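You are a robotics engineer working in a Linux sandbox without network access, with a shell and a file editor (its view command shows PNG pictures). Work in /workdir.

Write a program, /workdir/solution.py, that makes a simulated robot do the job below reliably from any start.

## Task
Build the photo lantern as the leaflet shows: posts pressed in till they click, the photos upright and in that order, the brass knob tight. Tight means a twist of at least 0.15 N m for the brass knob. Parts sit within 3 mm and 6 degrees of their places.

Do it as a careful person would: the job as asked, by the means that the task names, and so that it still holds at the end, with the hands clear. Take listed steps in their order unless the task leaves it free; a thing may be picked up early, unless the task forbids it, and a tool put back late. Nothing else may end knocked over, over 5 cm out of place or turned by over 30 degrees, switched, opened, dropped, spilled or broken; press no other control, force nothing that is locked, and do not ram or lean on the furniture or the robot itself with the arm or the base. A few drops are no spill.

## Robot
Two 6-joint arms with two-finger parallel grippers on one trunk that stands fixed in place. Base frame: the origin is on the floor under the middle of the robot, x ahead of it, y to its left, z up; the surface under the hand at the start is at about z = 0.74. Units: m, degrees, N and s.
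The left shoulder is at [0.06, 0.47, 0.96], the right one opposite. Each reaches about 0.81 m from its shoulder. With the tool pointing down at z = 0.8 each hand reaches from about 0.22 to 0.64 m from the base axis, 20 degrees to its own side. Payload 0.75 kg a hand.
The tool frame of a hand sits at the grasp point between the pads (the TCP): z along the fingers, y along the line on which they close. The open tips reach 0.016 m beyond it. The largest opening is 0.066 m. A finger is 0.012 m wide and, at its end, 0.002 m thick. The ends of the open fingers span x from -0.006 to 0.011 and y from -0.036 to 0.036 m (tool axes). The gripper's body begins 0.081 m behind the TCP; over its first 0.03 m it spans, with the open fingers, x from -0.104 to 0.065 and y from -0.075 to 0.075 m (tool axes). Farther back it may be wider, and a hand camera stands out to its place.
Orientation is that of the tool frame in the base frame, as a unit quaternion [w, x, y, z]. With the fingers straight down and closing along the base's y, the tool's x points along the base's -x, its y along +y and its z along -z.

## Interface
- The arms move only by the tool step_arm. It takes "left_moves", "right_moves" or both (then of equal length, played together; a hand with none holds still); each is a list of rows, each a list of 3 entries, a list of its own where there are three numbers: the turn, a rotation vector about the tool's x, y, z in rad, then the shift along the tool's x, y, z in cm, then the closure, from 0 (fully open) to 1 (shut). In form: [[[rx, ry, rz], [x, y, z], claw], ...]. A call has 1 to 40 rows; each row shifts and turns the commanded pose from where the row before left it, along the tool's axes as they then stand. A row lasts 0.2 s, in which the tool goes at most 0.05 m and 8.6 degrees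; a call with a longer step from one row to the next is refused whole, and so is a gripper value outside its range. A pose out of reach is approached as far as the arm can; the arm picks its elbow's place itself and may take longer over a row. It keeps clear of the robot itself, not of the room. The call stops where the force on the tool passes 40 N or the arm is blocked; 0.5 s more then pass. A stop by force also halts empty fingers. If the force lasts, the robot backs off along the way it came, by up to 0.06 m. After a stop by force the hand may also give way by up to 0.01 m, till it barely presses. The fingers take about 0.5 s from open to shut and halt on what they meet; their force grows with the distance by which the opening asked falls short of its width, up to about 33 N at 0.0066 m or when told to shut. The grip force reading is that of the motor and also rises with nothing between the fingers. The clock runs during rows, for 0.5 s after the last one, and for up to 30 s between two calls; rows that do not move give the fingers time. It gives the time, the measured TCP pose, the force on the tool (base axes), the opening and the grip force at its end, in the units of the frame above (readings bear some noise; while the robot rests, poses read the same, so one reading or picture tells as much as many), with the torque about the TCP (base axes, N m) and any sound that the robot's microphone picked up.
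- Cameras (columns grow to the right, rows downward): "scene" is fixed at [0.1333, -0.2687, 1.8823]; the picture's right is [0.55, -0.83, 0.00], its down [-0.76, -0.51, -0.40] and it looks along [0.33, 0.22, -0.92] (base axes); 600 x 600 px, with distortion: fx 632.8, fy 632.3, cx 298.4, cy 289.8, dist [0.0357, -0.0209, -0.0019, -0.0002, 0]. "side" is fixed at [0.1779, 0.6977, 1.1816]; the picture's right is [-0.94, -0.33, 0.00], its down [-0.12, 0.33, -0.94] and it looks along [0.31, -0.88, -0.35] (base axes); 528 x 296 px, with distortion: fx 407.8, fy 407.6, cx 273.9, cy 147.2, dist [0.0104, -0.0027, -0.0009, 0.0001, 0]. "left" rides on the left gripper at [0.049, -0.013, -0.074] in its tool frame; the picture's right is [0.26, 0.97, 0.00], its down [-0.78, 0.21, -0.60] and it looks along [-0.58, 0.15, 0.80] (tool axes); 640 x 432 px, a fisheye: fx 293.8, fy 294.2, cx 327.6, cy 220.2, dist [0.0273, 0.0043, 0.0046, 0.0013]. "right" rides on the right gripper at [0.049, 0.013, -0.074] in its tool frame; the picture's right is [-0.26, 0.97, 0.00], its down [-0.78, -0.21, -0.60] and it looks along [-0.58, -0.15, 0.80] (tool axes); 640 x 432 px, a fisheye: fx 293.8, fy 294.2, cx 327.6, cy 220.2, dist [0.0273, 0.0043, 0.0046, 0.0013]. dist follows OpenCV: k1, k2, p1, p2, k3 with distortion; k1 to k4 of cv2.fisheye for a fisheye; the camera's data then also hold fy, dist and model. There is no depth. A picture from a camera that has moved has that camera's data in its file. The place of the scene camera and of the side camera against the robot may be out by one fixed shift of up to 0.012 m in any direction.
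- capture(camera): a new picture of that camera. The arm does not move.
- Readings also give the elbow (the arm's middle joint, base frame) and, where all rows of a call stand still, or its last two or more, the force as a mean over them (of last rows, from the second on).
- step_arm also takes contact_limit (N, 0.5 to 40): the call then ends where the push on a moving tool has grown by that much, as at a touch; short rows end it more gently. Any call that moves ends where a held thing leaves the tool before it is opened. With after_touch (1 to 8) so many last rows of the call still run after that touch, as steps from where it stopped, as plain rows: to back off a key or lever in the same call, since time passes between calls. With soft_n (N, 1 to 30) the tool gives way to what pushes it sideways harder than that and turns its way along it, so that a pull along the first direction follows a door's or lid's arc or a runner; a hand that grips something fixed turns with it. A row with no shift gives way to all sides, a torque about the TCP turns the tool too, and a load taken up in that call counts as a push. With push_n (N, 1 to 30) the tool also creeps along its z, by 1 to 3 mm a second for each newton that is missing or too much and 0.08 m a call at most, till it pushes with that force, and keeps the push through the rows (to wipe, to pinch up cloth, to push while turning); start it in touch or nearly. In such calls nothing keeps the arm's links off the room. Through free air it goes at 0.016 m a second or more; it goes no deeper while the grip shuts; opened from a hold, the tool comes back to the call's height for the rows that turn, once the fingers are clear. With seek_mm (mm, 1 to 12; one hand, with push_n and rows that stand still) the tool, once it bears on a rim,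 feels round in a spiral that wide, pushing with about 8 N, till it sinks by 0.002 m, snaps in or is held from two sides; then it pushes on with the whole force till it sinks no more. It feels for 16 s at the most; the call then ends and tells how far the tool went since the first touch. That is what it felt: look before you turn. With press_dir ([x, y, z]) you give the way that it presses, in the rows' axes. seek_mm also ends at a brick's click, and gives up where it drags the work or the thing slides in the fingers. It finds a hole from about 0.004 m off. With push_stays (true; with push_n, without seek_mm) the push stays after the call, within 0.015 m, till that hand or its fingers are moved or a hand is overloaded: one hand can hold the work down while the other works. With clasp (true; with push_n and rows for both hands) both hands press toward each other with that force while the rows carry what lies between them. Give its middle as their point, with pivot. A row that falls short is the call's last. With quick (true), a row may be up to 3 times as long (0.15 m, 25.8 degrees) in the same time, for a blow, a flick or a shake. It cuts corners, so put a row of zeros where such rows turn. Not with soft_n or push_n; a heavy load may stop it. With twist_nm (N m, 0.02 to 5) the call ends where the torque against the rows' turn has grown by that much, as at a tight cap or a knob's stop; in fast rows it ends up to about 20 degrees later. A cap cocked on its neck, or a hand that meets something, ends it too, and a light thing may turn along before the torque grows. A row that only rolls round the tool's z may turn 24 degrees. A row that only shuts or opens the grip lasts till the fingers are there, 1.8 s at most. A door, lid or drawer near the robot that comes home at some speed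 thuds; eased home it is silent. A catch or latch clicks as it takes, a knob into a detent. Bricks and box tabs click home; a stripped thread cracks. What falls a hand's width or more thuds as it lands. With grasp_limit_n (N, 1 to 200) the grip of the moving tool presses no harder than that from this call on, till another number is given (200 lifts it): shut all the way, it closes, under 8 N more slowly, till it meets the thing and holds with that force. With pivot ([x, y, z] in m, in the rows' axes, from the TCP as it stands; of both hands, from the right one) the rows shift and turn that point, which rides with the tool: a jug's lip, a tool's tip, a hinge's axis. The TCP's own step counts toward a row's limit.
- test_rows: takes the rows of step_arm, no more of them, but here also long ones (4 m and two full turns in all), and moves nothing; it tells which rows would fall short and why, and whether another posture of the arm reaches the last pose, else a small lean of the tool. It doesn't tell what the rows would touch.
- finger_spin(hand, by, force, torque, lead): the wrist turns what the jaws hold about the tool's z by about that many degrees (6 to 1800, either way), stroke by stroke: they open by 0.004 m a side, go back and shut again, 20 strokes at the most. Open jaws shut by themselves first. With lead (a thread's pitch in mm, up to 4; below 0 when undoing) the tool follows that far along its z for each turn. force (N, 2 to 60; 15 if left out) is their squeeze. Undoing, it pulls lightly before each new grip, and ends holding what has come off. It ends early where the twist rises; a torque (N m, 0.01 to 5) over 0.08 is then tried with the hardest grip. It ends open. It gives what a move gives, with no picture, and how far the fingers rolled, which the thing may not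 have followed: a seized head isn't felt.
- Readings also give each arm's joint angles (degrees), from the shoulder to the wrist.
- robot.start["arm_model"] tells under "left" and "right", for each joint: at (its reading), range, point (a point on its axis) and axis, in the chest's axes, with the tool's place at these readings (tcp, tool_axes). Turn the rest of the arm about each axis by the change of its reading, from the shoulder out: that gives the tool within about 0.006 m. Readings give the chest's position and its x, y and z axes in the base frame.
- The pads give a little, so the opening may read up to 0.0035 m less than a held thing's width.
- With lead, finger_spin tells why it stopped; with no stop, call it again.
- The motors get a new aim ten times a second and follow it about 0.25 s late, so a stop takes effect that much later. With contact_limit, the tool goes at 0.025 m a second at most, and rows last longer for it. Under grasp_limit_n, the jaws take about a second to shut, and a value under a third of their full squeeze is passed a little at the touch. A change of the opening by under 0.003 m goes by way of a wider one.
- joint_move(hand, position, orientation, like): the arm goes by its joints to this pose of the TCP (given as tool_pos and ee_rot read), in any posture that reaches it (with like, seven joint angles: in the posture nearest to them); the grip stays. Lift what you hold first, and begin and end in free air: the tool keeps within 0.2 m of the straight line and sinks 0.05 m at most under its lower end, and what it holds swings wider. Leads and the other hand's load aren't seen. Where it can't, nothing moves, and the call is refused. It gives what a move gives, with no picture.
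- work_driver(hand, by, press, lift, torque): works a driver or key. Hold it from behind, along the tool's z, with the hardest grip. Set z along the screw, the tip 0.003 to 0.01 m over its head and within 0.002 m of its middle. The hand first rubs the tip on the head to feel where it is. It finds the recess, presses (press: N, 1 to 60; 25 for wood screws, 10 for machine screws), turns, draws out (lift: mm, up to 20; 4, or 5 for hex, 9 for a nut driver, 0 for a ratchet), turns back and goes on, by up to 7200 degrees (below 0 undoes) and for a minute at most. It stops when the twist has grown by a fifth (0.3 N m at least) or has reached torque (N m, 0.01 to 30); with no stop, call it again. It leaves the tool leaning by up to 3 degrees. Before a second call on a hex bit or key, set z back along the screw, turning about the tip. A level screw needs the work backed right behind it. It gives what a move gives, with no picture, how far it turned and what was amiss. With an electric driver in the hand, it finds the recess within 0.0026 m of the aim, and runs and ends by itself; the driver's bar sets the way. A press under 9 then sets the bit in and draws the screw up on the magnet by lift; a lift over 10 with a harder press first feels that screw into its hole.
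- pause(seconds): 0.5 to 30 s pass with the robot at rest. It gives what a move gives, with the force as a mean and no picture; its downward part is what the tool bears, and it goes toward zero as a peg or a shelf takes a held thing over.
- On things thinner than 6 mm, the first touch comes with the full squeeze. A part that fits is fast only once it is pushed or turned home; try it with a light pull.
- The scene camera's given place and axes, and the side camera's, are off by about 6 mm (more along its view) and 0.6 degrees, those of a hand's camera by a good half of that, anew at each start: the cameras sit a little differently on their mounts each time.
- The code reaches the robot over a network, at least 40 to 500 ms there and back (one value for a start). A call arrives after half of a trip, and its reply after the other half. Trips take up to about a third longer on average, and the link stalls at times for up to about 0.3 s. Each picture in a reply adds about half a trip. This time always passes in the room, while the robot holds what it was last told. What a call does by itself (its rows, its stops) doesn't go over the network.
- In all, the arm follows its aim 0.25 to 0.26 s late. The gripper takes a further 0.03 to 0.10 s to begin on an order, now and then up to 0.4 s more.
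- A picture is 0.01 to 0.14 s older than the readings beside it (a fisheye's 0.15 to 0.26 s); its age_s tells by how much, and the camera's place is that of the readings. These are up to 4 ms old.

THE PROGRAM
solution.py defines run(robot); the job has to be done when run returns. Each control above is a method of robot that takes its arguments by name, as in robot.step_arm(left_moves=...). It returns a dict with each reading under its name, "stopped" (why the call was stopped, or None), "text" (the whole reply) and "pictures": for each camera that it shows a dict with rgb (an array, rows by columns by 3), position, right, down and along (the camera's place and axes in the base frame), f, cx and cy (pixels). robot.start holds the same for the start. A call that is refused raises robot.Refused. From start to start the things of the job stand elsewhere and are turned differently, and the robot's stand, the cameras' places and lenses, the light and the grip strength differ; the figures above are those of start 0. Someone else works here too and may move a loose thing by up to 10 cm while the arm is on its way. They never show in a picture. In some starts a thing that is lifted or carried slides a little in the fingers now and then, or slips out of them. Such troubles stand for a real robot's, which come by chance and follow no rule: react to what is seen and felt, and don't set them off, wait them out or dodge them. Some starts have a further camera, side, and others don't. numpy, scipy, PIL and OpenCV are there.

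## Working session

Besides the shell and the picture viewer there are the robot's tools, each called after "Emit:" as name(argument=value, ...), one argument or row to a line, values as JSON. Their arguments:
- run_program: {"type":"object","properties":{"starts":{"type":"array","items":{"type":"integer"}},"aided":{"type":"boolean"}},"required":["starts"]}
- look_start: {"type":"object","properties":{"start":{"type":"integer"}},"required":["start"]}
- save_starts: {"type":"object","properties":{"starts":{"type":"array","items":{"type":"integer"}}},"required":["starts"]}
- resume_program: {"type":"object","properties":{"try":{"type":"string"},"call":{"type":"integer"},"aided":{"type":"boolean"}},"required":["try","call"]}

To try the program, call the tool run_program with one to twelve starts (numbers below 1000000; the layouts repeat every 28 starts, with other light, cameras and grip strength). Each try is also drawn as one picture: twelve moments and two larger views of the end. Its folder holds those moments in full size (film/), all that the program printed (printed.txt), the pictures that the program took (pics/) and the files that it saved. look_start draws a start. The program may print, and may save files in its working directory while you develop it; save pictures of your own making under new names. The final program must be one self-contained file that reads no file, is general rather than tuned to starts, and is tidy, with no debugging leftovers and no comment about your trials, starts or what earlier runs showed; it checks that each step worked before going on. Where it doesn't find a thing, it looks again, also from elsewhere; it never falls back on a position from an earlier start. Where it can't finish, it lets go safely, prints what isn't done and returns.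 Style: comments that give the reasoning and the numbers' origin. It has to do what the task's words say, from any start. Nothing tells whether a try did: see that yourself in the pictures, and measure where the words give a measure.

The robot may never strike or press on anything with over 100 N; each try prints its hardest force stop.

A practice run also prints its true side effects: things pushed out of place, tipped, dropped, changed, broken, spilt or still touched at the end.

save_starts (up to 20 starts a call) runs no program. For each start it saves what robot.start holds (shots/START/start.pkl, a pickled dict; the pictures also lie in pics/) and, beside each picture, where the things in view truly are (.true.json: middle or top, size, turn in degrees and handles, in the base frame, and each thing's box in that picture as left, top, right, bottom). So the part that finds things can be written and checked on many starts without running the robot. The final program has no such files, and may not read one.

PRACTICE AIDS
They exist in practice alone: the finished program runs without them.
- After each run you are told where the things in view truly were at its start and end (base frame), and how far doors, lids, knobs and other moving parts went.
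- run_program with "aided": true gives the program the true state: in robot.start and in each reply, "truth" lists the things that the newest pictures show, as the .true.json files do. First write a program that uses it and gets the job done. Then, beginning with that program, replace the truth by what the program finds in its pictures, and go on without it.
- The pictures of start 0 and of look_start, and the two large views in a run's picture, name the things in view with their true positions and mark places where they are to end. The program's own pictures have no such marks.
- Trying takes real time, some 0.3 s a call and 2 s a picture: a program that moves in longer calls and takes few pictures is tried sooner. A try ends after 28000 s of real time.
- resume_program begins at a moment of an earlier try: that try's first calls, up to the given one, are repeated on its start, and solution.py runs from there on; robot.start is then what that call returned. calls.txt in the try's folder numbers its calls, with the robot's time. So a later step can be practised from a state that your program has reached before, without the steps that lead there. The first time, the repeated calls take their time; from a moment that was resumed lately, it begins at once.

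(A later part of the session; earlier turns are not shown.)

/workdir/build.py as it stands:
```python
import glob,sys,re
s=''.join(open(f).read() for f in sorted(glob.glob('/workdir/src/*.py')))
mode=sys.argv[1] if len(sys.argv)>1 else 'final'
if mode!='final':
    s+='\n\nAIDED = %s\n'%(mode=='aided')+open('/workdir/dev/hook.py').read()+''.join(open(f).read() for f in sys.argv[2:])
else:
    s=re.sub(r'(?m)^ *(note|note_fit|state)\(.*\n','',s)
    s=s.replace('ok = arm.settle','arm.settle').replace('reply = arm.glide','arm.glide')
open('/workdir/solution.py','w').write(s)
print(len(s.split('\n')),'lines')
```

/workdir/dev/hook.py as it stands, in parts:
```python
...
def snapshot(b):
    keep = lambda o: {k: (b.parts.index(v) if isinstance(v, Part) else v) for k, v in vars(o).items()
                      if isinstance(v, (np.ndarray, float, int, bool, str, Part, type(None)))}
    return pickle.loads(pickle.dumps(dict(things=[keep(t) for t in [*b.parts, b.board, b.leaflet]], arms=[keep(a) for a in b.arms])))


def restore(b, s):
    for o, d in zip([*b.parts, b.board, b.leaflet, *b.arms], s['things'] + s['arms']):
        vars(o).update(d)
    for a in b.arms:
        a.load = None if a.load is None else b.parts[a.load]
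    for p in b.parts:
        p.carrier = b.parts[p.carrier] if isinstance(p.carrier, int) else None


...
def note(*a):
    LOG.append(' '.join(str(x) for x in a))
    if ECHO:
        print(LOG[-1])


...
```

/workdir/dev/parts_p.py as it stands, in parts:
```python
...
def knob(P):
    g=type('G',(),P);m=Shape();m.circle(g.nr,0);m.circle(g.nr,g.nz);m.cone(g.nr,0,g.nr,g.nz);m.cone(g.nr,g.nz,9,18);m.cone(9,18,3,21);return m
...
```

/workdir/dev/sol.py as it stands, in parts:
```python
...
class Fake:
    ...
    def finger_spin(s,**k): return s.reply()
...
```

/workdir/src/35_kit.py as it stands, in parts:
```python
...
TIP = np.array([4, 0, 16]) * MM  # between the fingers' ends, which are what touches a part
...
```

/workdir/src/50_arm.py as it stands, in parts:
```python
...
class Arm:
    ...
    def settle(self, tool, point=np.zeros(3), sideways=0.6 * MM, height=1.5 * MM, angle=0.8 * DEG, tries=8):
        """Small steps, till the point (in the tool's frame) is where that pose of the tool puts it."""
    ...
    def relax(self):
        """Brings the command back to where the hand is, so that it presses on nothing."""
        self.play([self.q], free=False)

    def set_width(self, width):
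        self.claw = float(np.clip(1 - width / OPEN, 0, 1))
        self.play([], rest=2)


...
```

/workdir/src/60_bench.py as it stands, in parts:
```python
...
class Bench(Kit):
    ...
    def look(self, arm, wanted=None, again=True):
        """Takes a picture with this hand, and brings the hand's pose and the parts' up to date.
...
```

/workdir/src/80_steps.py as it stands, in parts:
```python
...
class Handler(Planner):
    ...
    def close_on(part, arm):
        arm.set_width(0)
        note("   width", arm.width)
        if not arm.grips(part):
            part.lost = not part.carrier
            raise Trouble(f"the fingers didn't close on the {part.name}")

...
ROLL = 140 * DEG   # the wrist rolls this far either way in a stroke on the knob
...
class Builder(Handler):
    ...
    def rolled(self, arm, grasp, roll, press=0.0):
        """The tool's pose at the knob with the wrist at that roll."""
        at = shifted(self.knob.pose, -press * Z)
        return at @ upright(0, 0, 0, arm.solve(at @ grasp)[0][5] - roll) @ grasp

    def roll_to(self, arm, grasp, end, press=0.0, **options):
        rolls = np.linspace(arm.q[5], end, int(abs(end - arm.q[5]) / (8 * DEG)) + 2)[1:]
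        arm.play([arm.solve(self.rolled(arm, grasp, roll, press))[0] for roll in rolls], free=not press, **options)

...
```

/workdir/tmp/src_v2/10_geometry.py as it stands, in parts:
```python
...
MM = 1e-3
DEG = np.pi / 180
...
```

```bash
cd /workdir/dev && cat > calls.py <<'EOF'
import sys,pickle,numpy as np
run=sys.argv[1];a,b=map(int,sys.argv[2:4])
L,C,S=pickle.load(open('/workdir/runs/%s/rec.pkl'%run,'rb'))
for n,name,k,o,p in C:
    if a<=n<=b and name!='capture':
        s='left' if 'left_moves' in k else 'right' if 'right_moves' in k else (sys.argv[4] if len(sys.argv)>4 else 'right')
        m=k.get(s+'_moves',[])
        print(n,name[:4],s[0],len(m),m and round(m[-1][2],2),{x:y for x,y in k.items() if 'moves' not in x and x!='seconds'} or '',(np.array(o[s+'_tool_pos'])*1000).round(1),'F',o[s+'_contact_force'],'T',o[s+'_torque'],'w',o[s+'_width'],'g',o[s+'_grasp_force'],'q6',o[s+'_joint angles'][-1],[l[:150] for l in o['text'].split('\n') if not l.startswith(('left','right','chest','t:'))] or '')
EOF
python3 calls.py 018_start3 540 546; cd ../runs;  awk '/PART knob/{p=1} p' 018_start5/log.txt | grep -v "look\|twists \[\]" | sed 's/  */ /g' | cut -c1-160 | head -60; echo; awk '/PART knob/{p=1} p' 018_start2/log.txt | grep -v "look\|twists \[\]" | sed 's/  */ /g; s/np.float64//g' | cut -c1-160
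```

```text
540 step r 6 1.0  [369.1 -31.2 964.3] F [-3.7, -2.8, 0.3] T [0.15, 0.01, 0.04] w 0.0246 g 23.5 q6 97.0 
541 step r 4 1.0  [370.4 -29.5 969.3] F [-2.2, -3.3, -2.5] T [0.08, -0.07, -0.02] w 0.0246 g 24.1 q6 97.0 
542 step r 2 1.0  [369.5 -30.4 965.7] F [4.2, 4.0, 0.3] T [-0.04, 0.01, 0.0] w 0.0246 g 23.5 q6 97.2 
543 step r 36 1.0  [350.4 -20.9 969.5] F [-6.1, -4.4, -3.4] T [0.07, -0.07, -0.01] w 0.0 g 18.6 q6 -105.4 ['stopped in row 34 (right hand): the held thing left the tool; the commanded pose is now the measured one']
544 paus r 0 []  [350.5 -20.9 969.8] F [-5.3, -4.9, -1.8] T [0.07, -0.03, 0.02] w 0.0 g 18.5 q6 -105.2 
545 step r 2 0.88  [348.4 -19.6 969.7] F [-2.0, 0.9, -0.4] T [0.06, -0.01, -0.05] w 0.0082 g 0.6 q6 -105.2 
546 step r 8 0.88  [ 351.6  -19.5 1009.8] F [-4.7, -5.9, -2.8] T [0.1, -0.04, 0.02] w 0.008 g 0.0 q6 -104.7 
PART knob 1.1
TAKE knob ('right', 0) 633
 travel right 0.04 0 0.0 17 [0.02 0.02]
 width 0.0247
BRING knob 0.82 0.0
 travel right 0.04 0 0.0 17 [0.02 0.01]
 #656 settled True [0.3 0.3 7.8] [ 0.2 -0.3 -0.2] [4.7 7.2 0.4] 
 #660 settled True [-0.3 0.2 7.2] [ 0.2 -0. 0.1] [5. 7.7 0. ] 
 #661 sink 4.2 [ 0.1 -0. 5.1] [-0.4 0.2 -0.1] [3.9 6. 1.1] 
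 #662 sink 1.2 [ 0.1 -0.1 5.2] [-0.4 0.1 -0.1] [ 0.2 -0.9 4.4] 
 #663 sink -1.8 [ 0.3 -0.8 5.1] [-0.5 -0.1 -0.1] [-1.3 -2.8 11.5] 
 #665 stroke 5.2 139 False [-0.11 0.14 0.02] [ 5. 9. -0.7]
 travel right None 0 0.0 42 [0.02 0.02]
 width 0.0248
 #679 stroke 4.5 140 False [-0.01 0.03 0. ] [3.9 6.3 0.5]
 width 0.0252
 #687 stroke 3.7 140 False [-0.06 -0.07 0. ] [3.7 6.4 0.2]
 width 0.0248
 #695 stroke 2.9 139 False [-0.12 0.01 0.01] [2.1 5.3 1. ]
 width 0.0247
 #704 stroke 2.1 140 False [ 0.01 -0.13 0.04] [2.9 5.1 2.1]
 width 0.0247
 #712 stroke 1.4 140 False [ 0.07 -0.04 0.03] [-0.9 0.1 0.2]
 width 0.025
 #721 stroke 0.6 139 False [ 0.04 -0.03 0.11] [ 4. 6.1 -0.2]
 width 0.0252
 #730 stroke 0.5 -109 True [-0.11 0.1 -0.18] [2.1 4.1 7.9]
 twists [np.float64(0.19), np.float64(0.13), np.float64(0.17), np.float64(0.19), np.float64(0.2), np.float64(0.23), np.float64(0.27), np.float64(0.18), np.float
 width 0.0252
 #754 stroke 0.4 -121 True [-0.06 0.02 -0.21] [2.4 2.8 6.8]
 twists [np.float64(0.24), np.float64(0.2), np.float64(0.18), np.float64(0.13), np.float64(0.19), np.float64(0.22), np.float64(0.21), np.float64(0.17), np.float
 width 0.0248
 #778 stroke 0.4 -139 True [-0.09 0.08 -0.05] [0.9 3. 0.4]
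 twists [np.float64(0.19), np.float64(0.17), np.float64(0.1), np.float64(0.02), np.float64(0.11), np.float64(0.14), np.float64(0.17), np.float64(0.15), np.float
 width 0.0247
 #802 stroke 0.4 -136 True [-0.08 0.12 -0.05] [ 1.9 2.7 -0.1]
 twists [np.float64(0.2), np.float64(0.2), np.float64(0.1), np.float64(0.1), np.float64(0.09), np.float64(0.1), np.float64(0.19), np.float64(0.18), np.float64(0
 width 0.0247
 #826 stroke 0.4 -139 True [ 0.06 0.04 -0.08] [1.9 3.1 2.4]
 twists [np.float64(0.18), np.float64(0.19), np.float64(0.18), np.float64(0.16), np.float64(0.12), np.float64(0.04), np.float64(0.13), np.float64(0.13), np.floa
 width 0.0247
 #852 stroke 0.4 -137 True [ 0. 0.08 -0.1 ] [1.4 2.8 3. ]
 twists [np.float64(0.2), np.float64(0.17), np.float64(0.19), np.float64(0.21), np.float64(0.19), np.float64(0.18), np.float64(0.12), np.float64(0.08), np.float
TROUBLE 874 tighten the knob the knob doesn't come tight
 travel right None 0 0.0 1 [0.02 0.02]
 width 0.0248
 #893 stroke 0.4 -137 True [-0.03 0.08 -0.21] [2.5 4.7 5.6]
 twists [np.float64(0.22), np.float64(0.17), np.float64(0.11), np.float64(0.14), np.float64(0.21), np.float64(0.15), np.float64(0.19), np.float64(0.12), np.floa
 width 0.0248
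 #917 stroke 0.4 -134 True [-0.11 0.05 0. ] [1. 2.5 0. ]
 twists [np.float64(0.17), np.float64(0.26), np.float64(0.12), np.float64(0.21), np.float64(0.2), np.float64(0.21), np.float64(0.15), np.float64(0.11), np.float
 width 0.0252
 #941 stroke 0.4 -128 True [-0.07 0.09 -0.18] [2.5 3.6 4.3]
 twists [np.float64(0.24), np.float64(0.2), np.float64(0.13), np.float64(0.21), np.float64(0.19), np.float64(0.2), np.float64(0.17), np.float64(0.11), np.float6
 width 0.0252
 #968 stroke 0.3 -124 True [-0.04 0.09 -0.12] [1.9 3.5 6.8]
 twists [np.float64(0.24), np.float64(0.21), np.float64(0.07), np.float64(0.18), np.float64(0.21), np.float64(0.22), np.float64(0.15), np.float64(0.1), np.float
 width 0.0252
 #993 stroke 0.3 -139 True [-0.2 0.08 -0.06] [ 1.2 2.6 -0.5]
 twists [np.float64(0.12), np.float64(0.08), np.float64(0.11), np.float64(0.15), np.float64(0.22), np.float64(0.1), np.float64(0.23), np.float64(0.23), np.float

PART knob 0.87
TAKE knob ('right', 0) 536
 travel right 0 0 0.0 20 [0.03 0.02]
 width 0.0252
BRING knob 0.87 0.0
 travel right 0.04 0 0.0 22 [0.02 0.01]
 #557 settled True [ 0. -0.3 7.3] [-0.1 -0.1 0. ] [-0.4 -2. -1.7] 
 #561 settled True [ 0.2 -0.1 7.1] [-0.2 -0.4 0.1] [ 3.9 4. -0.7] 
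 #562 sink 4.1 [0.2 0.1 6.8] [ 0.2 -0. 0.2] [ 4. 5.5 -0.5] 
 #563 sink 1.1 [0.3 0.6 5. ] [0.1 0.2 0.2] [3.6 6.4 2.2] 
 #564 sink -1.9 [0.1 0.7 4.9] [-0. 0.5 0.1] [-1.1 -2.1 6.9] 
 #566 stroke 5.2 139 False [ 0.03 -0.07 0.03] [ 3. 4.8 -2.9]
 travel right None 0 0.0 42 [0.02 0.02]
 width 0.0245
 #580 stroke 4.4 139 False [-0.09 0.13 0.05] [4.9 8. 1.9]
 width 0.0245
 #589 stroke 3.7 139 False [0.01 0.05 0.04] [1.6 3.9 0.8]
 width 0.0245
 #598 stroke 2.9 139 False [-0.12 0.14 0.04] [3.9 6.5 1.6]
 width 0.0252
 #607 stroke 2.1 139 False [-0.1 -0.01 0.01] [3.3 6.4 0.9]
 width 0.0252
 #618 stroke 1.4 139 False [-0.13 0.09 0.02] [5. 6.9 0.8]
 width 0.0245
 #626 stroke 0.6 139 False [0.02 0.03 0.11] [1.1 5.1 0.2]
 width 0.0245
 #633 stroke 0.6 -137 True [-0.25 0.1 -0.06] [1.7 3.4 1.7]
 twists [(0.15), (0.14), (0.07), (0.16), (0.14), (0.2), (0.16), (0.17), (0.24), (0.26)] -96
 travel right None 0 0.0 29 [0.01 0.03]
```

```bash
cd /workdir/dev && python3 calls.py 018_start5 729 748 | cut -c1-150; cd ../runs; for s in 2 5 11 12 14 16; do echo == $s; awk '/PART knob/{p=1} p' 018_start$s/log.txt | grep "twists \[n" | sed 's/  */ /g; s/np.float64//g; s/[(),]//g; s/0\././g' | cut -c1-160; grep -c stroke 018_start$s/log.txt; done
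```

```text
729 step r 2 1.0  [360.4 -39.5 954.9] F [-0.2, -1.9, 3.2] T [0.03, 0.12, 0.01] w 0.0252 g 23.9 q6 -139.5 
730 step r 40 1.0 {'twist_nm': 0.11} [360.5 -36.4 954.9] F [2.1, 4.1, 7.9] T [-0.11, 0.1, -0.18] w 0.0247 g 24.2 q6 -109.2 ['stopped in row 11 (right 
731 step r 4 1.0  [360.3 -36.5 954.9] F [0.5, 2.2, 0.1] T [0.04, -0.06, 0.19] w 0.0247 g 24.0 q6 -104.9 
732 step r 6 1.0  [360.4 -36.3 955.1] F [-2.6, -3.0, 1.0] T [-0.08, 0.04, 0.13] w 0.0247 g 24.4 q6 -100.2 
733 step r 7 1.0  [360.5 -35.9 954.9] F [3.7, 9.0, 1.5] T [-0.05, 0.0, 0.17] w 0.0247 g 24.2 q6 -96.1 
734 step r 7 1.0  [360.6 -35.8 955. ] F [-2.1, -1.4, 2.0] T [0.05, 0.0, 0.19] w 0.0247 g 23.4 q6 -91.3 
735 step r 4 1.0  [360.8 -35.6 954.9] F [-3.1, -3.5, -0.2] T [0.13, -0.12, 0.2] w 0.0247 g 24.1 q6 -86.8 
736 step r 4 1.0  [361.  -35.4 954.9] F [-2.9, -2.6, 0.5] T [0.14, -0.09, 0.23] w 0.0247 g 23.8 q6 -82.4 
737 step r 4 1.0  [361.4 -34.9 954.9] F [-2.0, -2.3, 1.0] T [0.03, -0.05, 0.27] w 0.0247 g 24.2 q6 -78.4 
738 step r 7 1.0  [361.7 -35.  954.8] F [2.7, 5.6, -1.7] T [0.1, -0.03, 0.18] w 0.0247 g 23.8 q6 -74.1 
739 step r 7 1.0  [362.3 -34.8 954.9] F [-2.9, -4.3, 2.1] T [0.02, -0.02, 0.18] w 0.0247 g 23.8 q6 -69.8 
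740 step r 7 1.0  [362.4 -34.9 954.6] F [3.0, 4.5, -3.0] T [0.07, -0.09, 0.14] w 0.0247 g 23.3 q6 -65.6 
741 step r 5 1.0  [362.9 -35.5 955.5] F [-2.4, -2.3, -5.0] T [0.06, 0.0, 0.2] w 0.0248 g 24.0 q6 -61.5 
742 step r 6 1.0  [363.5 -35.3 955. ] F [-2.5, -4.6, 1.3] T [-0.11, 0.08, 0.18] w 0.0248 g 24.2 q6 -57.4 
743 step r 4 1.0  [363.8 -35.4 955. ] F [-2.3, -3.6, 0.0] T [0.07, -0.01, 0.21] w 0.0252 g 24.1 q6 -53.3 
744 step r 4 1.0  [364.3 -35.5 954.6] F [1.9, -0.2, 9.3] T [-0.11, 0.04, 0.12] w 0.0252 g 24.2 q6 -49.0 
745 step r 4 1.0  [364.4 -36.1 954.6] F [-2.6, -4.6, 0.2] T [0.08, -0.18, 0.14] w 0.0252 g 24.2 q6 -44.7 
746 step r 8 1.0  [364.5 -35.6 956.4] F [-0.3, -0.1, -4.6] T [-0.09, 0.02, 0.05] w 0.025 g 24.3 q6 -39.8 
747 step r 3 1.0  [364.1 -36.2 954.6] F [1.5, 2.3, 0.3] T [0.01, -0.05, -0.1] w 0.025 g 24.6 q6 -40.6 
748 step r 2 0.44  [364.  -37.1 954.9] F [-0.1, -0.1, -0.8] T [0.09, -0.02, 0.02] w 0.0371 g 0.1 q6 -40.7 
== 2
 twists [.15 .14 .07 .16 .14 .2 .16 .17 .24 .26] -96
8
== 5
 twists [.19 .13 .17 .19 .2 .23 .27 .18 .18 .14 .2 .18 .21 .12 .14 .05] -40
 twists [.24 .2 .18 .13 .19 .22 .21 .17 .15 .13 .06 .15 .2 .22 .25 .1] -56
 twists [.19 .17 .1 .02 .11 .14 .17 .15 .17 .19 .17 .13 .08 .07 .06 .25] -59
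 twists [.2 .2 .1 .1 .09 .1 .19 .18 .18 .22 .23 .16 .12 .09 .12 .11] -57
 twists [.18 .19 .18 .16 .12 .04 .13 .13 .24 .19 .17 .2 .2 .17 .15 .1] -61
 twists [.2 .17 .19 .21 .19 .18 .12 .08 .1 .14 .19 .23 .17 .25 .23 .19] -65
 twists [.22 .17 .11 .14 .21 .15 .19 .12 .04 .09 .18 .26 .15 .15 .2 .16] -65
 twists [.17 .26 .12 .21 .2 .21 .15 .11 .13 .14 .21 .2 .12 .19 .19 .18] -58
 twists [.24 .2 .13 .21 .19 .2 .17 .11 .03 .12 .15 .19 .2 .08 .19 .2] -59
 twists [.24 .21 .07 .18 .21 .22 .15 .1 .03 .07 .17 .24 .19 .13 .23 .19] -55
 twists [.12 .08 .11 .15 .22 .1 .23 .23 .08 .13 .09 .08 .13 .22 .18 .16] -58
 twists [.15 .11 .05 .05 .26 .23 .12 .2 .23 .18 .14 .11 .07 .2 .23 .22] -62
 twists [.1 .13 .09 .08 .13 .2 .21 .17 .22 .21 .18 .14 .08 .11 .21 .25] -63
 twists [.18 .14 .08 .07 .12 .24 .26] -104
21
== 11
 twists [.09 .07 .1 .15 .09 .13 .15 .17 .18 .2 .21 .2 .25 .22 .23 .24] -31
 twists [.03 .09 .14 .22 .22 .18 .27 .25] -106
9
== 12
 twists [.13 .12 .12 .19 .19 .17 .2 .21 .18 .2 .16 .12 .17 .2 .23 .25] -72
 twists [.21 .15 .11 .12 .24 .26] -113
9
== 14
 twists [.1 .14 .11 .11 .19 .17 .18 .19 .24 .26] -89
8
== 16
 twists [.17 .16 .12 .15 .1 .24 .19 .2 .23 .21 .24 .27] -36
8
```

```bash
cd /workdir/dev && cat resume.py; python3 - <<'EOF'
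import pickle,glob,numpy as np
for f in sorted(glob.glob('/workdir/runs/01[58]*/rec.pkl')):
    L,C,S=pickle.load(open(f,'rb'))
    g=lambda s:np.percentile([c[3][s+'_grasp_force'] for c in C if s+'_grasp_force' in c[3]],95)
    print(f.split('/')[-2],'%.1f %.1f'%(g('left'),g('right')),end=' | ')
EOF
grep -n "stroke" ../runs/018_start16/log.txt | tail -3;  grep -A8 "#721 stroke" ../runs/018_start5/log.txt | cut -c1-100;  grep -A6 "#712 stroke" ../runs/018_start5/log.txt | cut -c1-100; grep -n "def knob_shape" -A14 ../src/30_parts.py
```

```text
"""resume.py RUN LOOKCALL 'code' [more RUN LOOKCALL pairs via comma] -> builds solution.py that restores the state before that look."""
from sol import *
import base64,zlib,os
states=[]
for run,n in zip(sys.argv[1].split(','),map(int,sys.argv[2].split(','))):
    r=Replay(run)
    snap=[l for l in r.looks if l[0]==n][0][2]
    st={k:v for k,v in r.start.items() if k not in('pictures','truth','text')}
    st['pictures']={c:{a:b for a,b in p.items() if a!='rgb'} for c,p in r.start['pictures'].items()}
    states.append((r.calls[n][3]['t'],n,st,snap))
blob=base64.b64encode(zlib.compress(pickle.dumps(states))).decode()
code=open(sys.argv[3]).read() if os.path.exists(sys.argv[3]) else sys.argv[3]
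open('/workdir/tmp/res.py','w').write('''

import base64, zlib
def _run(robot):
    now = robot.start
    _, robot.n, robot.start, snap = min(pickle.loads(zlib.decompress(base64.b64decode(%r))), key=lambda s: abs(s[0] - now['t']))
    Arm.find_camera = lambda s, p: 1
    self = Builder(robot)
    restore(self, snap)
    exec(%r, dict(globals(), self=self, robot=robot))
'''%(blob,code))
os.system('cd /workdir && python3 build.py dev tmp/res.py')
015_start0 33.4 33.2 | 015_start1 33.3 33.2 | 015_start10 26.3 26.3 | 015_start4 33.4 33.2 | 015_start6 31.3 31.3 | 015_start9 33.4 33.3 | 018_start11 33.3 33.3 | 018_start12 33.3 33.4 | 018_start13 29.4 29.1 | 018_start14 28.2 28.3 | 018_start15 20.4 26.2 | 018_start16 33.3 33.4 | 018_start2 33.2 33.4 | 018_start3 24.2 24.3 | 018_start5 24.2 24.4 | 018_start8 25.3 25.2 | 339:   #606 stroke 1.3 139 False [-0.12  0.02  0.02] [3.1 7.9 2.1]
343:   #615 stroke 0.6 139 False [ 0.1  -0.18  0.03] [ 3.8  4.8 -0.3]
347:   #622 stroke 0.4 -80 True [-0.02  0.09 -0.12] [0.9 0.6 0. ]
   #721 stroke 0.6 139 False [ 0.04 -0.03  0.11] [ 4.   6.1 -0.2]
   twists [] 139
  #725 t1360 look r [-0.1 -0.3  0.3] [ 0.1 -0.   0.1] 0.60 kno:0.26/74 BAS=0.60/455 1.7s
   width 0.0252
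   #730 stroke 0.5 -109 True [-0.11  0.1  -0.18] [2.1 4.1 7.9]
   twists [np.float64(0.19), np.float64(0.13), np.float64(0.17), np.float64(0.19), np.float64(0.2), 
  #750 t1406 look r [-0.   0.1  0.4] [ 0.  -0.1  0.1] 0.61 kno:0.27/74 BAS=0.60/440 1.7s
   width 0.0252
   #754 stroke 0.4 -121 True [-0.06  0.02 -0.21] [2.4 2.8 6.8]
   #712 stroke 1.4 140 False [ 0.07 -0.04  0.03] [-0.9  0.1  0.2]
   twists [] 140
  #716 t1333 look r [ 0.1  0.3 -0. ] [0.  0.1 0.1] 0.59 kno:0.28/74 BAS=0.61/442 1.6s
   width 0.025
   #721 stroke 0.6 139 False [ 0.04 -0.03  0.11] [ 4.   6.1 -0.2]
   twists [] 139
  #725 t1360 look r [-0.1 -0.3  0.3] [ 0.1 -0.   0.1] 0.60 kno:0.26/74 BAS=0.60/455 1.7s
131:def knob_shape():
132-    shape = Shape()
133-    shape.cone(12.8, 0, 12.8, 14.7)
134-    shape.cone(12.8, 14.7, 9, 18)
135-    shape.cone(9, 18, 3, 21)
136-    shape.circle(12.8, 0)
137-    shape.circle(12.8, 14.7)
138-    return shape
139-
140-
141-def finger_shape(side):
142-    """In the tool's axes, with y counted from the finger's tip outward."""
143-    def points(*rows):
144-        return [(x, side * y, z) for x, y, z in rows]
145-
```

```bash
cd /workdir/dev && grep -B1 -A3 "#606 stroke" ../runs/018_start16/log.txt | cut -c1-60; cat > ../tmp/x.py <<'EOF'
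arm = self.right; knob = self.knob; grasp = knob.holds[0].tool; width = knob.width + 12 * MM
def tru(name):
    t = [t for t in robot.truth if name in t['name']]
    return (t[0]['yaw'], t[0]['centre'][2]) if t else None
done = 0
for i in range(3):
    self.look(arm, self.base)
    arm.settle(self.rolled(arm, grasp, -ROLL), TIP, 1 * MM, 1.5 * MM, tries=4)
    self.close_on(knob, arm)
    note('STROKE', tru('knob'), tru('base'))
    if i == 0:
        self.roll_to(arm, grasp, 60 * DEG, 1.5 * MM)
    while arm.q[5] < (ROLL if i == 0 else 30 * DEG if i == 1 else -60 * DEG):
        self.roll_to(arm, grasp, arm.q[5] + 8 * DEG, 0.5 * MM, rest=3)
        note('Q', round(arm.q[5] / DEG), tru('knob'), arm.torque[2], arm.force)
    arm.relax(); arm.set_width(width); self.roll_to(arm, grasp, -ROLL)
self.roll_to(arm, grasp, 0)
for k in range(2):
    r = robot.finger_spin(hand='right', by=60, force=60, torque=.25, lead=1)
    note('SPIN', tru('knob'), tru('base'), r['right_torque'], [l for l in r['text'].split('\n') if not l.startswith(('left', 'right', 'chest'))])
EOF
python3 resume.py 018_start5,018_start16 716,610 ../tmp/x.py
```

```text
   width 0.0251
   #606 stroke 1.3 139 False [-0.12  0.02  0.02] [3.1 7.9 2.
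   twists [] 139
  #610 t1152 look r [ 0.1 -0.1  0.1] [-0.  -0.   0.2] 0.60 k
   width 0.0247
2216 lines
```

Emit:
resume_program(
  try="018_start5",
  call=715,
  aided=true,
)

```text
start 5: the program ran to its end; ended at 1334 s after 2 calls; force stops 0; side effects: none; picture: runs/019_start5/film.png
truly, at the start (base frame, m): weighted lantern base middle [0.413, 0.067, 0.764], turned -84.0 degrees; flameless votive middle [0.407, -0.357, 0.782], turned -90.0 degrees; spring photo middle [0.494, 0.114, 0.799], turned -90.0 degrees; summer photo middle [0.608, 0.239, 0.799], turned -90.0 degrees; autumn photo middle [0.493, 0.239, 0.799], turned -90.0 degrees; winter photo middle [0.609, 0.114, 0.799], turned -90.0 degrees; roof deck middle [0.378, 0.274, 0.78], turned -141.0 degrees; pitched roof middle [0.475, -0.098, 0.766], turned 137.0 degrees; roof cowl middle [0.544, -0.249, 0.755], turned -111.0 degrees; grooved post middle [0.607, -0.161, 0.812], turned -90.0 degrees; grooved post middle [0.607, -0.221, 0.812], turned -90.0 degrees; grooved post middle [0.607, -0.281, 0.812], turned -90.0 degrees; grooved post middle [0.608, -0.341, 0.812], turned -90.0 degrees; brass knob middle [0.321, -0.142, 0.759], turned 76.0 degrees; yellow baby t-shirt middle [0.554, -0.928, 0.765], its own corners (two of the hem, then the upper outer ends) [[0.509, -0.907, 0.746], [0.541, -0.911, 0.747], [0.492, -0.898, 0.748], [0.584, -0.982, 0.746]], the middle of its top edge [0.561, -0.859, 0.747], 28% lying open; linen basket middle [0.545, -0.92, 0.757], turned -90.0 degrees
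truly, at the end (base frame, m): weighted lantern base middle [0.363, -0.042, 0.764], turned -105.0 degrees; flameless votive middle [0.363, -0.042, 0.807], turned -30.0 degrees; spring photo middle [0.375, 0.001, 0.829], turned -15.0 degrees; summer photo middle [0.32, -0.03, 0.829], turned -105.0 degrees; autumn photo middle [0.351, -0.086, 0.829], turned -15.0 degrees; winter photo middle [0.407, -0.055, 0.829], turned -105.0 degrees; roof deck middle [0.362, -0.043, 0.912], turned 165.0 degrees; pitched roof middle [0.362, -0.043, 0.908], turned 74.0 degrees; roof cowl middle [0.362, -0.043, 0.931], turned -48.0 degrees; grooved post middle [0.418, -0.011, 0.828], turned -15.0 degrees; grooved post middle [0.331, 0.013, 0.828], turned -16.0 degrees; grooved post middle [0.394, -0.098, 0.828], turned -16.0 degrees; grooved post middle [0.307, -0.074, 0.828], turned -16.0 degrees; brass knob middle [0.362, -0.043, 0.948], turned -24.0 degrees; lantern project board middle [0.472, -0.037, 0.751], turned -90.0 degrees; lantern leaflet middle [0.776, 0.026, 0.873], turned -87.0 degrees
)
  File "solution.py", line 1342, in look
    raise Trouble(f"the {wanted.name} isn't where it was")
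<run_path>.Trouble: the base isn't where it was

real 3 cpu 1
```

Emit:
resume_program(
  try="018_start16",
  call=609,
  aided=true,
)

```text
start 16: the program ran to its end; ended at 1152 s after 2 calls; force stops 0; side effects: none; picture: runs/020_start16/film.png
truly, at the start (base frame, m): weighted lantern base middle [0.409, -0.101, 0.764], turned 75.0 degrees; flameless votive middle [0.416, -0.304, 0.782], turned -133.0 degrees; spring photo middle [0.442, 0.065, 0.799], turned -90.0 degrees; summer photo middle [0.557, 0.19, 0.799], turned -90.0 degrees; autumn photo middle [0.442, 0.19, 0.799], turned -90.0 degrees; winter photo middle [0.557, 0.065, 0.799], turned -90.0 degrees; roof deck middle [0.345, 0.149, 0.78], turned 40.0 degrees; pitched roof middle [0.308, -0.394, 0.766], turned 105.0 degrees; roof cowl middle [0.278, -0.169, 0.755], turned -13.0 degrees; grooved post middle [0.555, -0.21, 0.812], turned -90.0 degrees; grooved post middle [0.555, -0.27, 0.812], turned -90.0 degrees; grooved post middle [0.555, -0.33, 0.812], turned -90.0 degrees; grooved post middle [0.555, -0.39, 0.812], turned -90.0 degrees; brass knob middle [0.414, -0.389, 0.759], turned 150.0 degrees; lantern project board middle [0.42, -0.085, 0.751], turned -90.0 degrees
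truly, at the end (base frame, m): weighted lantern base middle [0.318, -0.026, 0.764], turned 61.0 degrees; flameless votive middle [0.319, -0.025, 0.807], turned -102.0 degrees; spring photo middle [0.358, -0.047, 0.829], turned -119.0 degrees; summer photo middle [0.34, 0.013, 0.829], turned -29.0 degrees; autumn photo middle [0.279, -0.004, 0.829], turned -119.0 degrees; winter photo middle [0.297, -0.066, 0.829], turned -29.0 degrees; roof deck middle [0.319, -0.026, 0.912], turned 60.0 degrees; pitched roof middle [0.319, -0.026, 0.908], turned 150.0 degrees; roof cowl middle [0.319, -0.026, 0.931], turned 123.0 degrees; grooved post middle [0.38, -0.008, 0.828], turned -29.0 degrees; grooved post middle [0.301, 0.036, 0.828], turned -29.0 degrees; grooved post middle [0.336, -0.087, 0.828], turned -29.0 degrees; grooved post middle [0.257, -0.043, 0.828], turned -29.0 degrees; brass knob middle [0.319, -0.026, 0.948], turned 101.0 degrees; lantern project board middle [0.42, -0.085, 0.751], turned -90.0 degrees; lantern leaflet middle [0.723, -0.062, 0.873], turned -89.0 degrees
)
  File "solution.py", line 1342, in look
    raise Trouble(f"the {wanted.name} isn't where it was")
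<run_path>.Trouble: the base isn't where it was

real 3 cpu 1
```

```bash
cd /workdir/runs && cat 019_start5/log.txt | cut -c1-200 | head -20; ls 019_start5/pics; grep -n "class Thing" -A40 ../src/20_shape.py
```

```text
  #717 t1333 look r [-0.1 -0.  -0.1] [0.1 0.  0.1] 0.61  0.1s
Traceback (most recent call last):
  File "solution.py", line 2200, in run
    _run(Spy(robot))
  File "solution.py", line 2215, in _run
    exec("arm = self.right; knob = self.knob; grasp = knob.holds[0].tool; width = knob.width + 12 * MM\ndef tru(name):\n    t = [t for t in robot.truth if name in t['name']]\n    return (t[0]['yaw'], 
  File "<string>", line 7, in <module>
  File "solution.py", line 2161, in look
    return _look(self, arm, *a, **k)
  File "solution.py", line 1342, in look
    raise Trouble(f"the {wanted.name} isn't where it was")
<run_path>.Trouble: the base isn't where it was

776_right.json
776_right.png
127:class Thing:
128-    """A shape at a pose, with the covariance of that pose. It may ride on another thing, its carrier."""
129-
130-    def __init__(self, name, shape, at, cov=None, margin=-0.3 * MM):
131-        self.name, self.shape, self.own, self.cov, self.carrier = name, shape, at, cov, None
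132-        self.margin = margin  # below zero, so that a solid doesn't hide the edges on its own skin
133-
134-    @property
135-    def pose(self):
136-        return self.carrier.pose @ self.own if self.carrier else self.own
137-
138-    @pose.setter
139-    def pose(self, at):
140-        self.own = inverse(self.carrier.pose) @ at if self.carrier else at
141-
142-    @property
143-    def middle(self):
144-        return carry(self.pose, sum(self.shape.box) / 2)
145-
146-    @property
147-    def radius(self):
148-        return norm(self.shape.box[1] - self.shape.box[0]) / 2
149-
150-    def at(self, other_pose, margin=None):
151-        """A stand-in for this thing at another pose."""
152-        return Thing(self.name, self.shape, other_pose, self.cov, self.margin if margin is None else margin)
153-
154-    def overlaps(self, other):
155-        return other.shape.clearance(carry(inverse(other.pose) @ self.pose, self.shape.core), 0) < 0
156-
157-    def distance(self, other, enough):
158-        """How far the two are apart (below zero if they overlap), counted up to enough."""
159-        if norm(self.middle - other.middle) > self.radius + other.radius + enough:
160-            return enough
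161-        between = inverse(other.pose) @ self.pose
162-        return min(other.shape.clearance(carry(between, self.shape.skin), enough),
163-                   self.shape.clearance(carry(inverse(between), other.shape.skin), enough))
```

```bash
cd /workdir/dev && sed -i 's/(np.ndarray, float, int, bool, str, Part, type(None))/(np.ndarray, np.bool_, float, int, bool, str, Part, type(None))/; s/        vars(o).update(d)/        vars(o).update({"lost": False, **d})/' hook.py && python3 resume.py 018_start5,018_start16 716,610 ../tmp/x.py
```

```text
2216 lines
```

Emit:
resume_program(
  try="018_start5",
  call=715,
  aided=true,
)

```text
start 5: the program ran to its end; ended at 1490 s after 69 calls; force stops 0; side effects: none; picture: runs/021_start5/film.png
truly, at the start (base frame, m): weighted lantern base middle [0.413, 0.067, 0.764], turned -84.0 degrees; flameless votive middle [0.407, -0.357, 0.782], turned -90.0 degrees; spring photo middle [0.494, 0.114, 0.799], turned -90.0 degrees; summer photo middle [0.608, 0.239, 0.799], turned -90.0 degrees; autumn photo middle [0.493, 0.239, 0.799], turned -90.0 degrees; winter photo middle [0.609, 0.114, 0.799], turned -90.0 degrees; roof deck middle [0.378, 0.274, 0.78], turned -141.0 degrees; pitched roof middle [0.475, -0.098, 0.766], turned 137.0 degrees; roof cowl middle [0.544, -0.249, 0.755], turned -111.0 degrees; grooved post middle [0.607, -0.161, 0.812], turned -90.0 degrees; grooved post middle [0.607, -0.221, 0.812], turned -90.0 degrees; grooved post middle [0.607, -0.281, 0.812], turned -90.0 degrees; grooved post middle [0.608, -0.341, 0.812], turned -90.0 degrees; brass knob middle [0.321, -0.142, 0.759], turned 76.0 degrees; yellow baby t-shirt middle [0.554, -0.928, 0.765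], its own corners (two of the hem, then the upper outer ends) [[0.509, -0.907, 0.746], [0.541, -0.911, 0.747], [0.492, -0.898, 0.748], [0.584, -0.982, 0.746]], the middle of its top edge [0.561, -0.859, 0.747], 28% lying open; linen basket middle [0.545, -0.92, 0.757], turned -90.0 degrees
truly, at the end (base frame, m): weighted lantern base middle [0.362, -0.043, 0.764], turned -106.0 degrees; spring photo middle [0.375, 0.0, 0.829], turned -16.0 degrees; summer photo middle [0.32, -0.03, 0.829], turned -106.0 degrees; roof deck middle [0.363, -0.043, 0.912], turned 165.0 degrees; pitched roof middle [0.363, -0.043, 0.908], turned 74.0 degrees; roof cowl middle [0.363, -0.043, 0.931], turned -53.0 degrees; grooved post middle [0.418, -0.012, 0.828], turned -16.0 degrees; grooved post middle [0.332, 0.013, 0.828], turned -17.0 degrees; grooved post middle [0.307, -0.074, 0.828], turned -17.0 degrees; brass knob middle [0.363, -0.043, 0.947], turned 3.0 degrees; lantern project board middle [0.472, -0.037, 0.751], turned -90.0 degrees; lantern leaflet middle [0.776, 0.026, 0.873], turned -87.0 degrees
real 296 cpu 6
```

```bash
cd /workdir/runs && grep -v look 021_start5/log.txt | sed 's/  */ /g' | awk '/^Q/{printf "%s %s %s | ", $2,$3,$5; next}{print "\n" $0}' | tr -d '(,' | cut -c1-600
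```

```text
 width 0.025

STROKE -24.0 0.948) -105.0 0.764)
67 131.0 0.01 | 74 124.0 0.04 | 82 116.0 0.05 | 89 109.0 0.01 | 97 101.0 0.01 | 105 94.0 0.01 | 112 87.0 0.03 | 120 79.0 0.04 | 127 72.0 0.02 | 134 66.0 0.04 | 142 60.0 0.12 | 
 width 0.0252

STROKE 60.0 0.948) -105.0 0.764)
-131 59.0 0.1 | -122 55.0 0.11 | -114 49.0 0.11 | -106 41.0 0.15 | -97 34.0 0.14 | -89 27.0 0.21 | -82 19.0 0.25 | -74 13.0 0.24 | -65 12.0 0.14 | -58 11.0 0.21 | -50 11.0 0.12 | -42 11.0 0.06 | -33 10.0 0.12 | -26 10.0 0.26 | -18 9.0 0.19 | -10 8.0 0.22 | -3 8.0 0.17 | 6 7.0 0.1 | 13 7.0 0.1 | 21 7.0 0.22 | 29 6.0 0.12 | 36 6.0 0.2 | 
 width 0.0252

STROKE 6.0 0.948) -106.0 0.764)
-131 5.0 0.12 | -122 5.0 0.07 | -114 5.0 0.17 | -106 5.0 0.16 | -97 4.0 0.17 | -89 4.0 0.18 | -81 3.0 0.13 | -73 3.0 0.09 | -65 3.0 0.25 | -57 2.0 0.12 | 
SPIN 2.0 0.947) -106.0 0.764) [-0.08 0.03 -0.02] ['t: 1477.1' 'fingers rolled: 60.0' 'strokes: 1']

SPIN 3.0 0.947) -106.0 0.764) [0.04 -0.06 0.0] ['t: 1490.1' 'fingers rolled: 8.0' 'strokes: 2' 'stopped: the twist at the wrist rose to the torque asked for']
```

```bash
cd /workdir/dev && python3 calls.py 018_start11 541 546 | cut -c1-130; python3 calls.py 018_start15 218 224 left| cut -c1-130; python3 calls.py 018_start3 523 528 | cut -c1-130; awk '/PART votive/{p=1} p' ../runs/018_start15/log.txt | grep -v travel | sed 's/  */ /g' | cut -c1-150 | head -34; cat show.py
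```

```text
541 step r 1 0.09  [ 345.9 -214.   790.6] F [-0.6, -0.3, -2.2] T [0.03, -0.06, 0.01] w 0.0605 g 0.1 q6 -32.8 
542 step r 2 1.0  [ 346.8 -214.1  791.7] F [-0.3, -0.6, 0.1] T [0.09, -0.07, -0.04] w 0.0371 g 32.9 q6 -32.7 
543 step r 8 1.0  [ 345.4 -215.1  818.7] F [0.2, -0.7, -3.7] T [0.08, -0.05, -0.05] w 0.0371 g 33.2 q6 -31.6 
544 paus r 0 []  [ 345.8 -214.7  819.4] F [0.0, -1.1, -4.3] T [0.06, -0.07, -0.03] w 0.0371 g 32.8 q6 -31.6 
546 step r 19 1.0  [ 361.7 -202.2  949.1] F [0.1, -0.1, 2.2] T [-0.07, 0.04, 0.05] w 0.0 g 23.9 q6 -28.9 ['stopped in row 8 (right
218 step l 5 0.06  [492.7 267.5 805.8] F [-0.8, 0.5, 1.2] T [0.04, 0.05, 0.0] w 0.0614 g 0.1 q6 26.9 
219 step l 2 1.0  [492.3 267.4 804.6] F [-0.1, 0.7, 4.2] T [-0.03, -0.02, 0.04] w 0.0384 g 25.7 q6 26.9 
220 step l 12 1.0  [492.2 266.3 831.3] F [0.4, 0.3, -2.6] T [-0.05, -0.11, 0.03] w 0.0384 g 25.5 q6 26.8 
221 paus l 0 []  [492.2 266.1 832. ] F [1.3, -0.4, -3.5] T [-0.04, -0.05, 0.0] w 0.0384 g 25.9 q6 26.8 
223 step l 24 1.0  [498.  260.4 974.9] F [0.7, 0.3, 1.4] T [0.04, 0.07, -0.02] w 0.0 g 21.2 q6 25.6 ['stopped in row 8 (left hand)
224 paus l 0 []  [497.6 261.6 972.5] F [-0.2, 0.1, 1.1] T [0.01, 0.09, -0.02] w 0.0 g 20.5 q6 25.8 
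523 step r 1 0.29  [ 318.5 -164.1  770.1] F [1.0, 0.3, 2.1] T [-0.07, 0.07, 0.04] w 0.0472 g 0.2 q6 139.8 
524 step r 2 1.0  [ 318.4 -164.4  769.6] F [-0.3, -0.3, 11.0] T [-0.09, 0.04, -0.01] w 0.0246 g 23.5 q6 139.5 
525 step r 11 1.0  [ 318.9 -164.8  797.6] F [-0.5, 1.0, -2.9] T [0.07, -0.05, 0.0] w 0.0246 g 23.7 q6 139.3 
526 paus r 0 []  [ 319.5 -164.3  798.7] F [0.3, 0.4, -4.0] T [0.05, -0.09, 0.02] w 0.0246 g 24.2 q6 139.3 
528 step r 21 1.0  [366.8 -31.2 978.9] F [-4.4, -5.9, -3.1] T [0.1, -0.07, 0.01] w 0.0246 g 24.2 q6 97.7 
PART votive 0.92
TAKE votive ('left', 5) 205
 #208 t477 look l [ 0.5 -0.7 -0.3] [-0.1 0.1 -0. ] 0.66 VOT=0.48/90 1.0s
 #211 t484 look l [-0.5 -0.3 -0.8] [ 0.2 -0.2 0.1] 0.65 VOT=0.45/148 1.2s
 width 0.0384
 #221 t501 look l [ 0.1 -0. 1.1] [ 0. -0.1 -0.1] VOT=0.57/134 0.70 1.0s
BRING votive 1.14 0.0
TROUBLE 223 fit the votive stopped in row 8 (left hand): the held thing left the tool; the commanded pose is now the measured one
 found votive 0.23 [527. 313. 749.]
 #230 t522 look r [-0.3 0.2 0.1] [-0. -0.1 0. ] 0.46 boa:0.36/326 0.1s
 found votive 0.17 [ 445. -264. 740.]
 #233 t530 look l [-0.1 -0.1 -0.3] [ 0. -0. 0.] 0.56 0.1s
 found votive 0.22 [573. 53. 749.]
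 #236 t537 look r [-0. 0.1 0.2] [-0.1 -0.1 0.1] 0.39 boa:0.34/578 0.1s
 found votive 0.23 [533. 339. 749.]
 #239 t544 look l [0.5 0. 0. ] [ 0. 0. -0.] 0.50 boa:0.38/741 0.1s
 found votive 0.28 [526. 311. 749.]
 #243 t556 look r [-0.3 0.5 0.3] [0.1 0.1 0.1] 0.54 0.2s
 found votive 0.19 [ 238. -443. 740.]
 #247 t572 look l [-0.2 -0.1 0. ] [-0.2 -0. -0. ] 0.58 0.2s
 found votive 0.18 [ 280. -202. 749.]
 #251 t586 look r [ 0.5 0.3 -0.1] [-0. -0.1 -0. ] 0.51 0.1s
 found votive 0.23 [ 600. -132. 747.]
 #255 t598 look l [ 0.3 0. -0.3] [0.1 0.3 0. ] 0.51 0.1s
 found votive 0.28 [525. 308. 749.]
PART votive 1.08
TAKE votive ('left', 5) 256
 #258 t605 look l [-0.7 0. -0.3] [ 0.1 0. -0. ] 0.68 vot:0.18/92 VOT=0.20/91 1.0s
TROUBLE 259 fit the votive the votive isn't where it was
 found votive 0.24 [521. 314. 749.]
 #265 t623 look r [-0.3 -0.2 -0.1] [-0. 0.1 -0. ] 0.47 boa:0.36/321 0.1s
 found votive 0.16 [ 430. -264. 740.]
 #268 t630 look l [-0.1 0. -0.2] [ 0.1 0.1 -0.1] 0.58 0.1s
 found votive 0.22 [524. 314. 749.]
"""show.py RUN:CALL[:before] ... -> tmp/a.png with the fitted edges drawn."""
from sol import *
import os
if os.path.exists('/workdir/tmp/a.png'): os.remove('/workdir/tmp/a.png')
ims=[];R={};args=[a for a in sys.argv[1:] if ':' in a];opt=[a for a in sys.argv[1:] if ':' not in a]
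for a in args:
    run,n,*w=a.split(':');n=int(n)
    r=R[run]=R.get(run) or Replay(run);b=bench_for(r)
    n,side,before,after=min(r.looks,key=lambda l:abs(l[0]-n))
    restore(b,before if w else after);arm=getattr(b,side);r.n=n
    v=View(r.capture(side)['pictures'][side],arm.tool,arm.mount)
    v.riders=arm.hand(np.eye(4),arm.width,.2*MM)[:2]
    th=[b.board]+[p for p in b.parts if p.pose[2,3]>.5]
    im=draw(v,th,b.other(arm).body(),spacing=1e5 if 'raw' in opt else 6)
    ims.append(im[150:750,300:1000] if 'mid' in opt else im)
cols=1 if len(ims)==1 else 2 if len(ims)<5 else 3
cv2.imwrite('/workdir/tmp/a.png',mont(ims,cols,min(1,1400/cols/ims[0].shape[1]),args))
```

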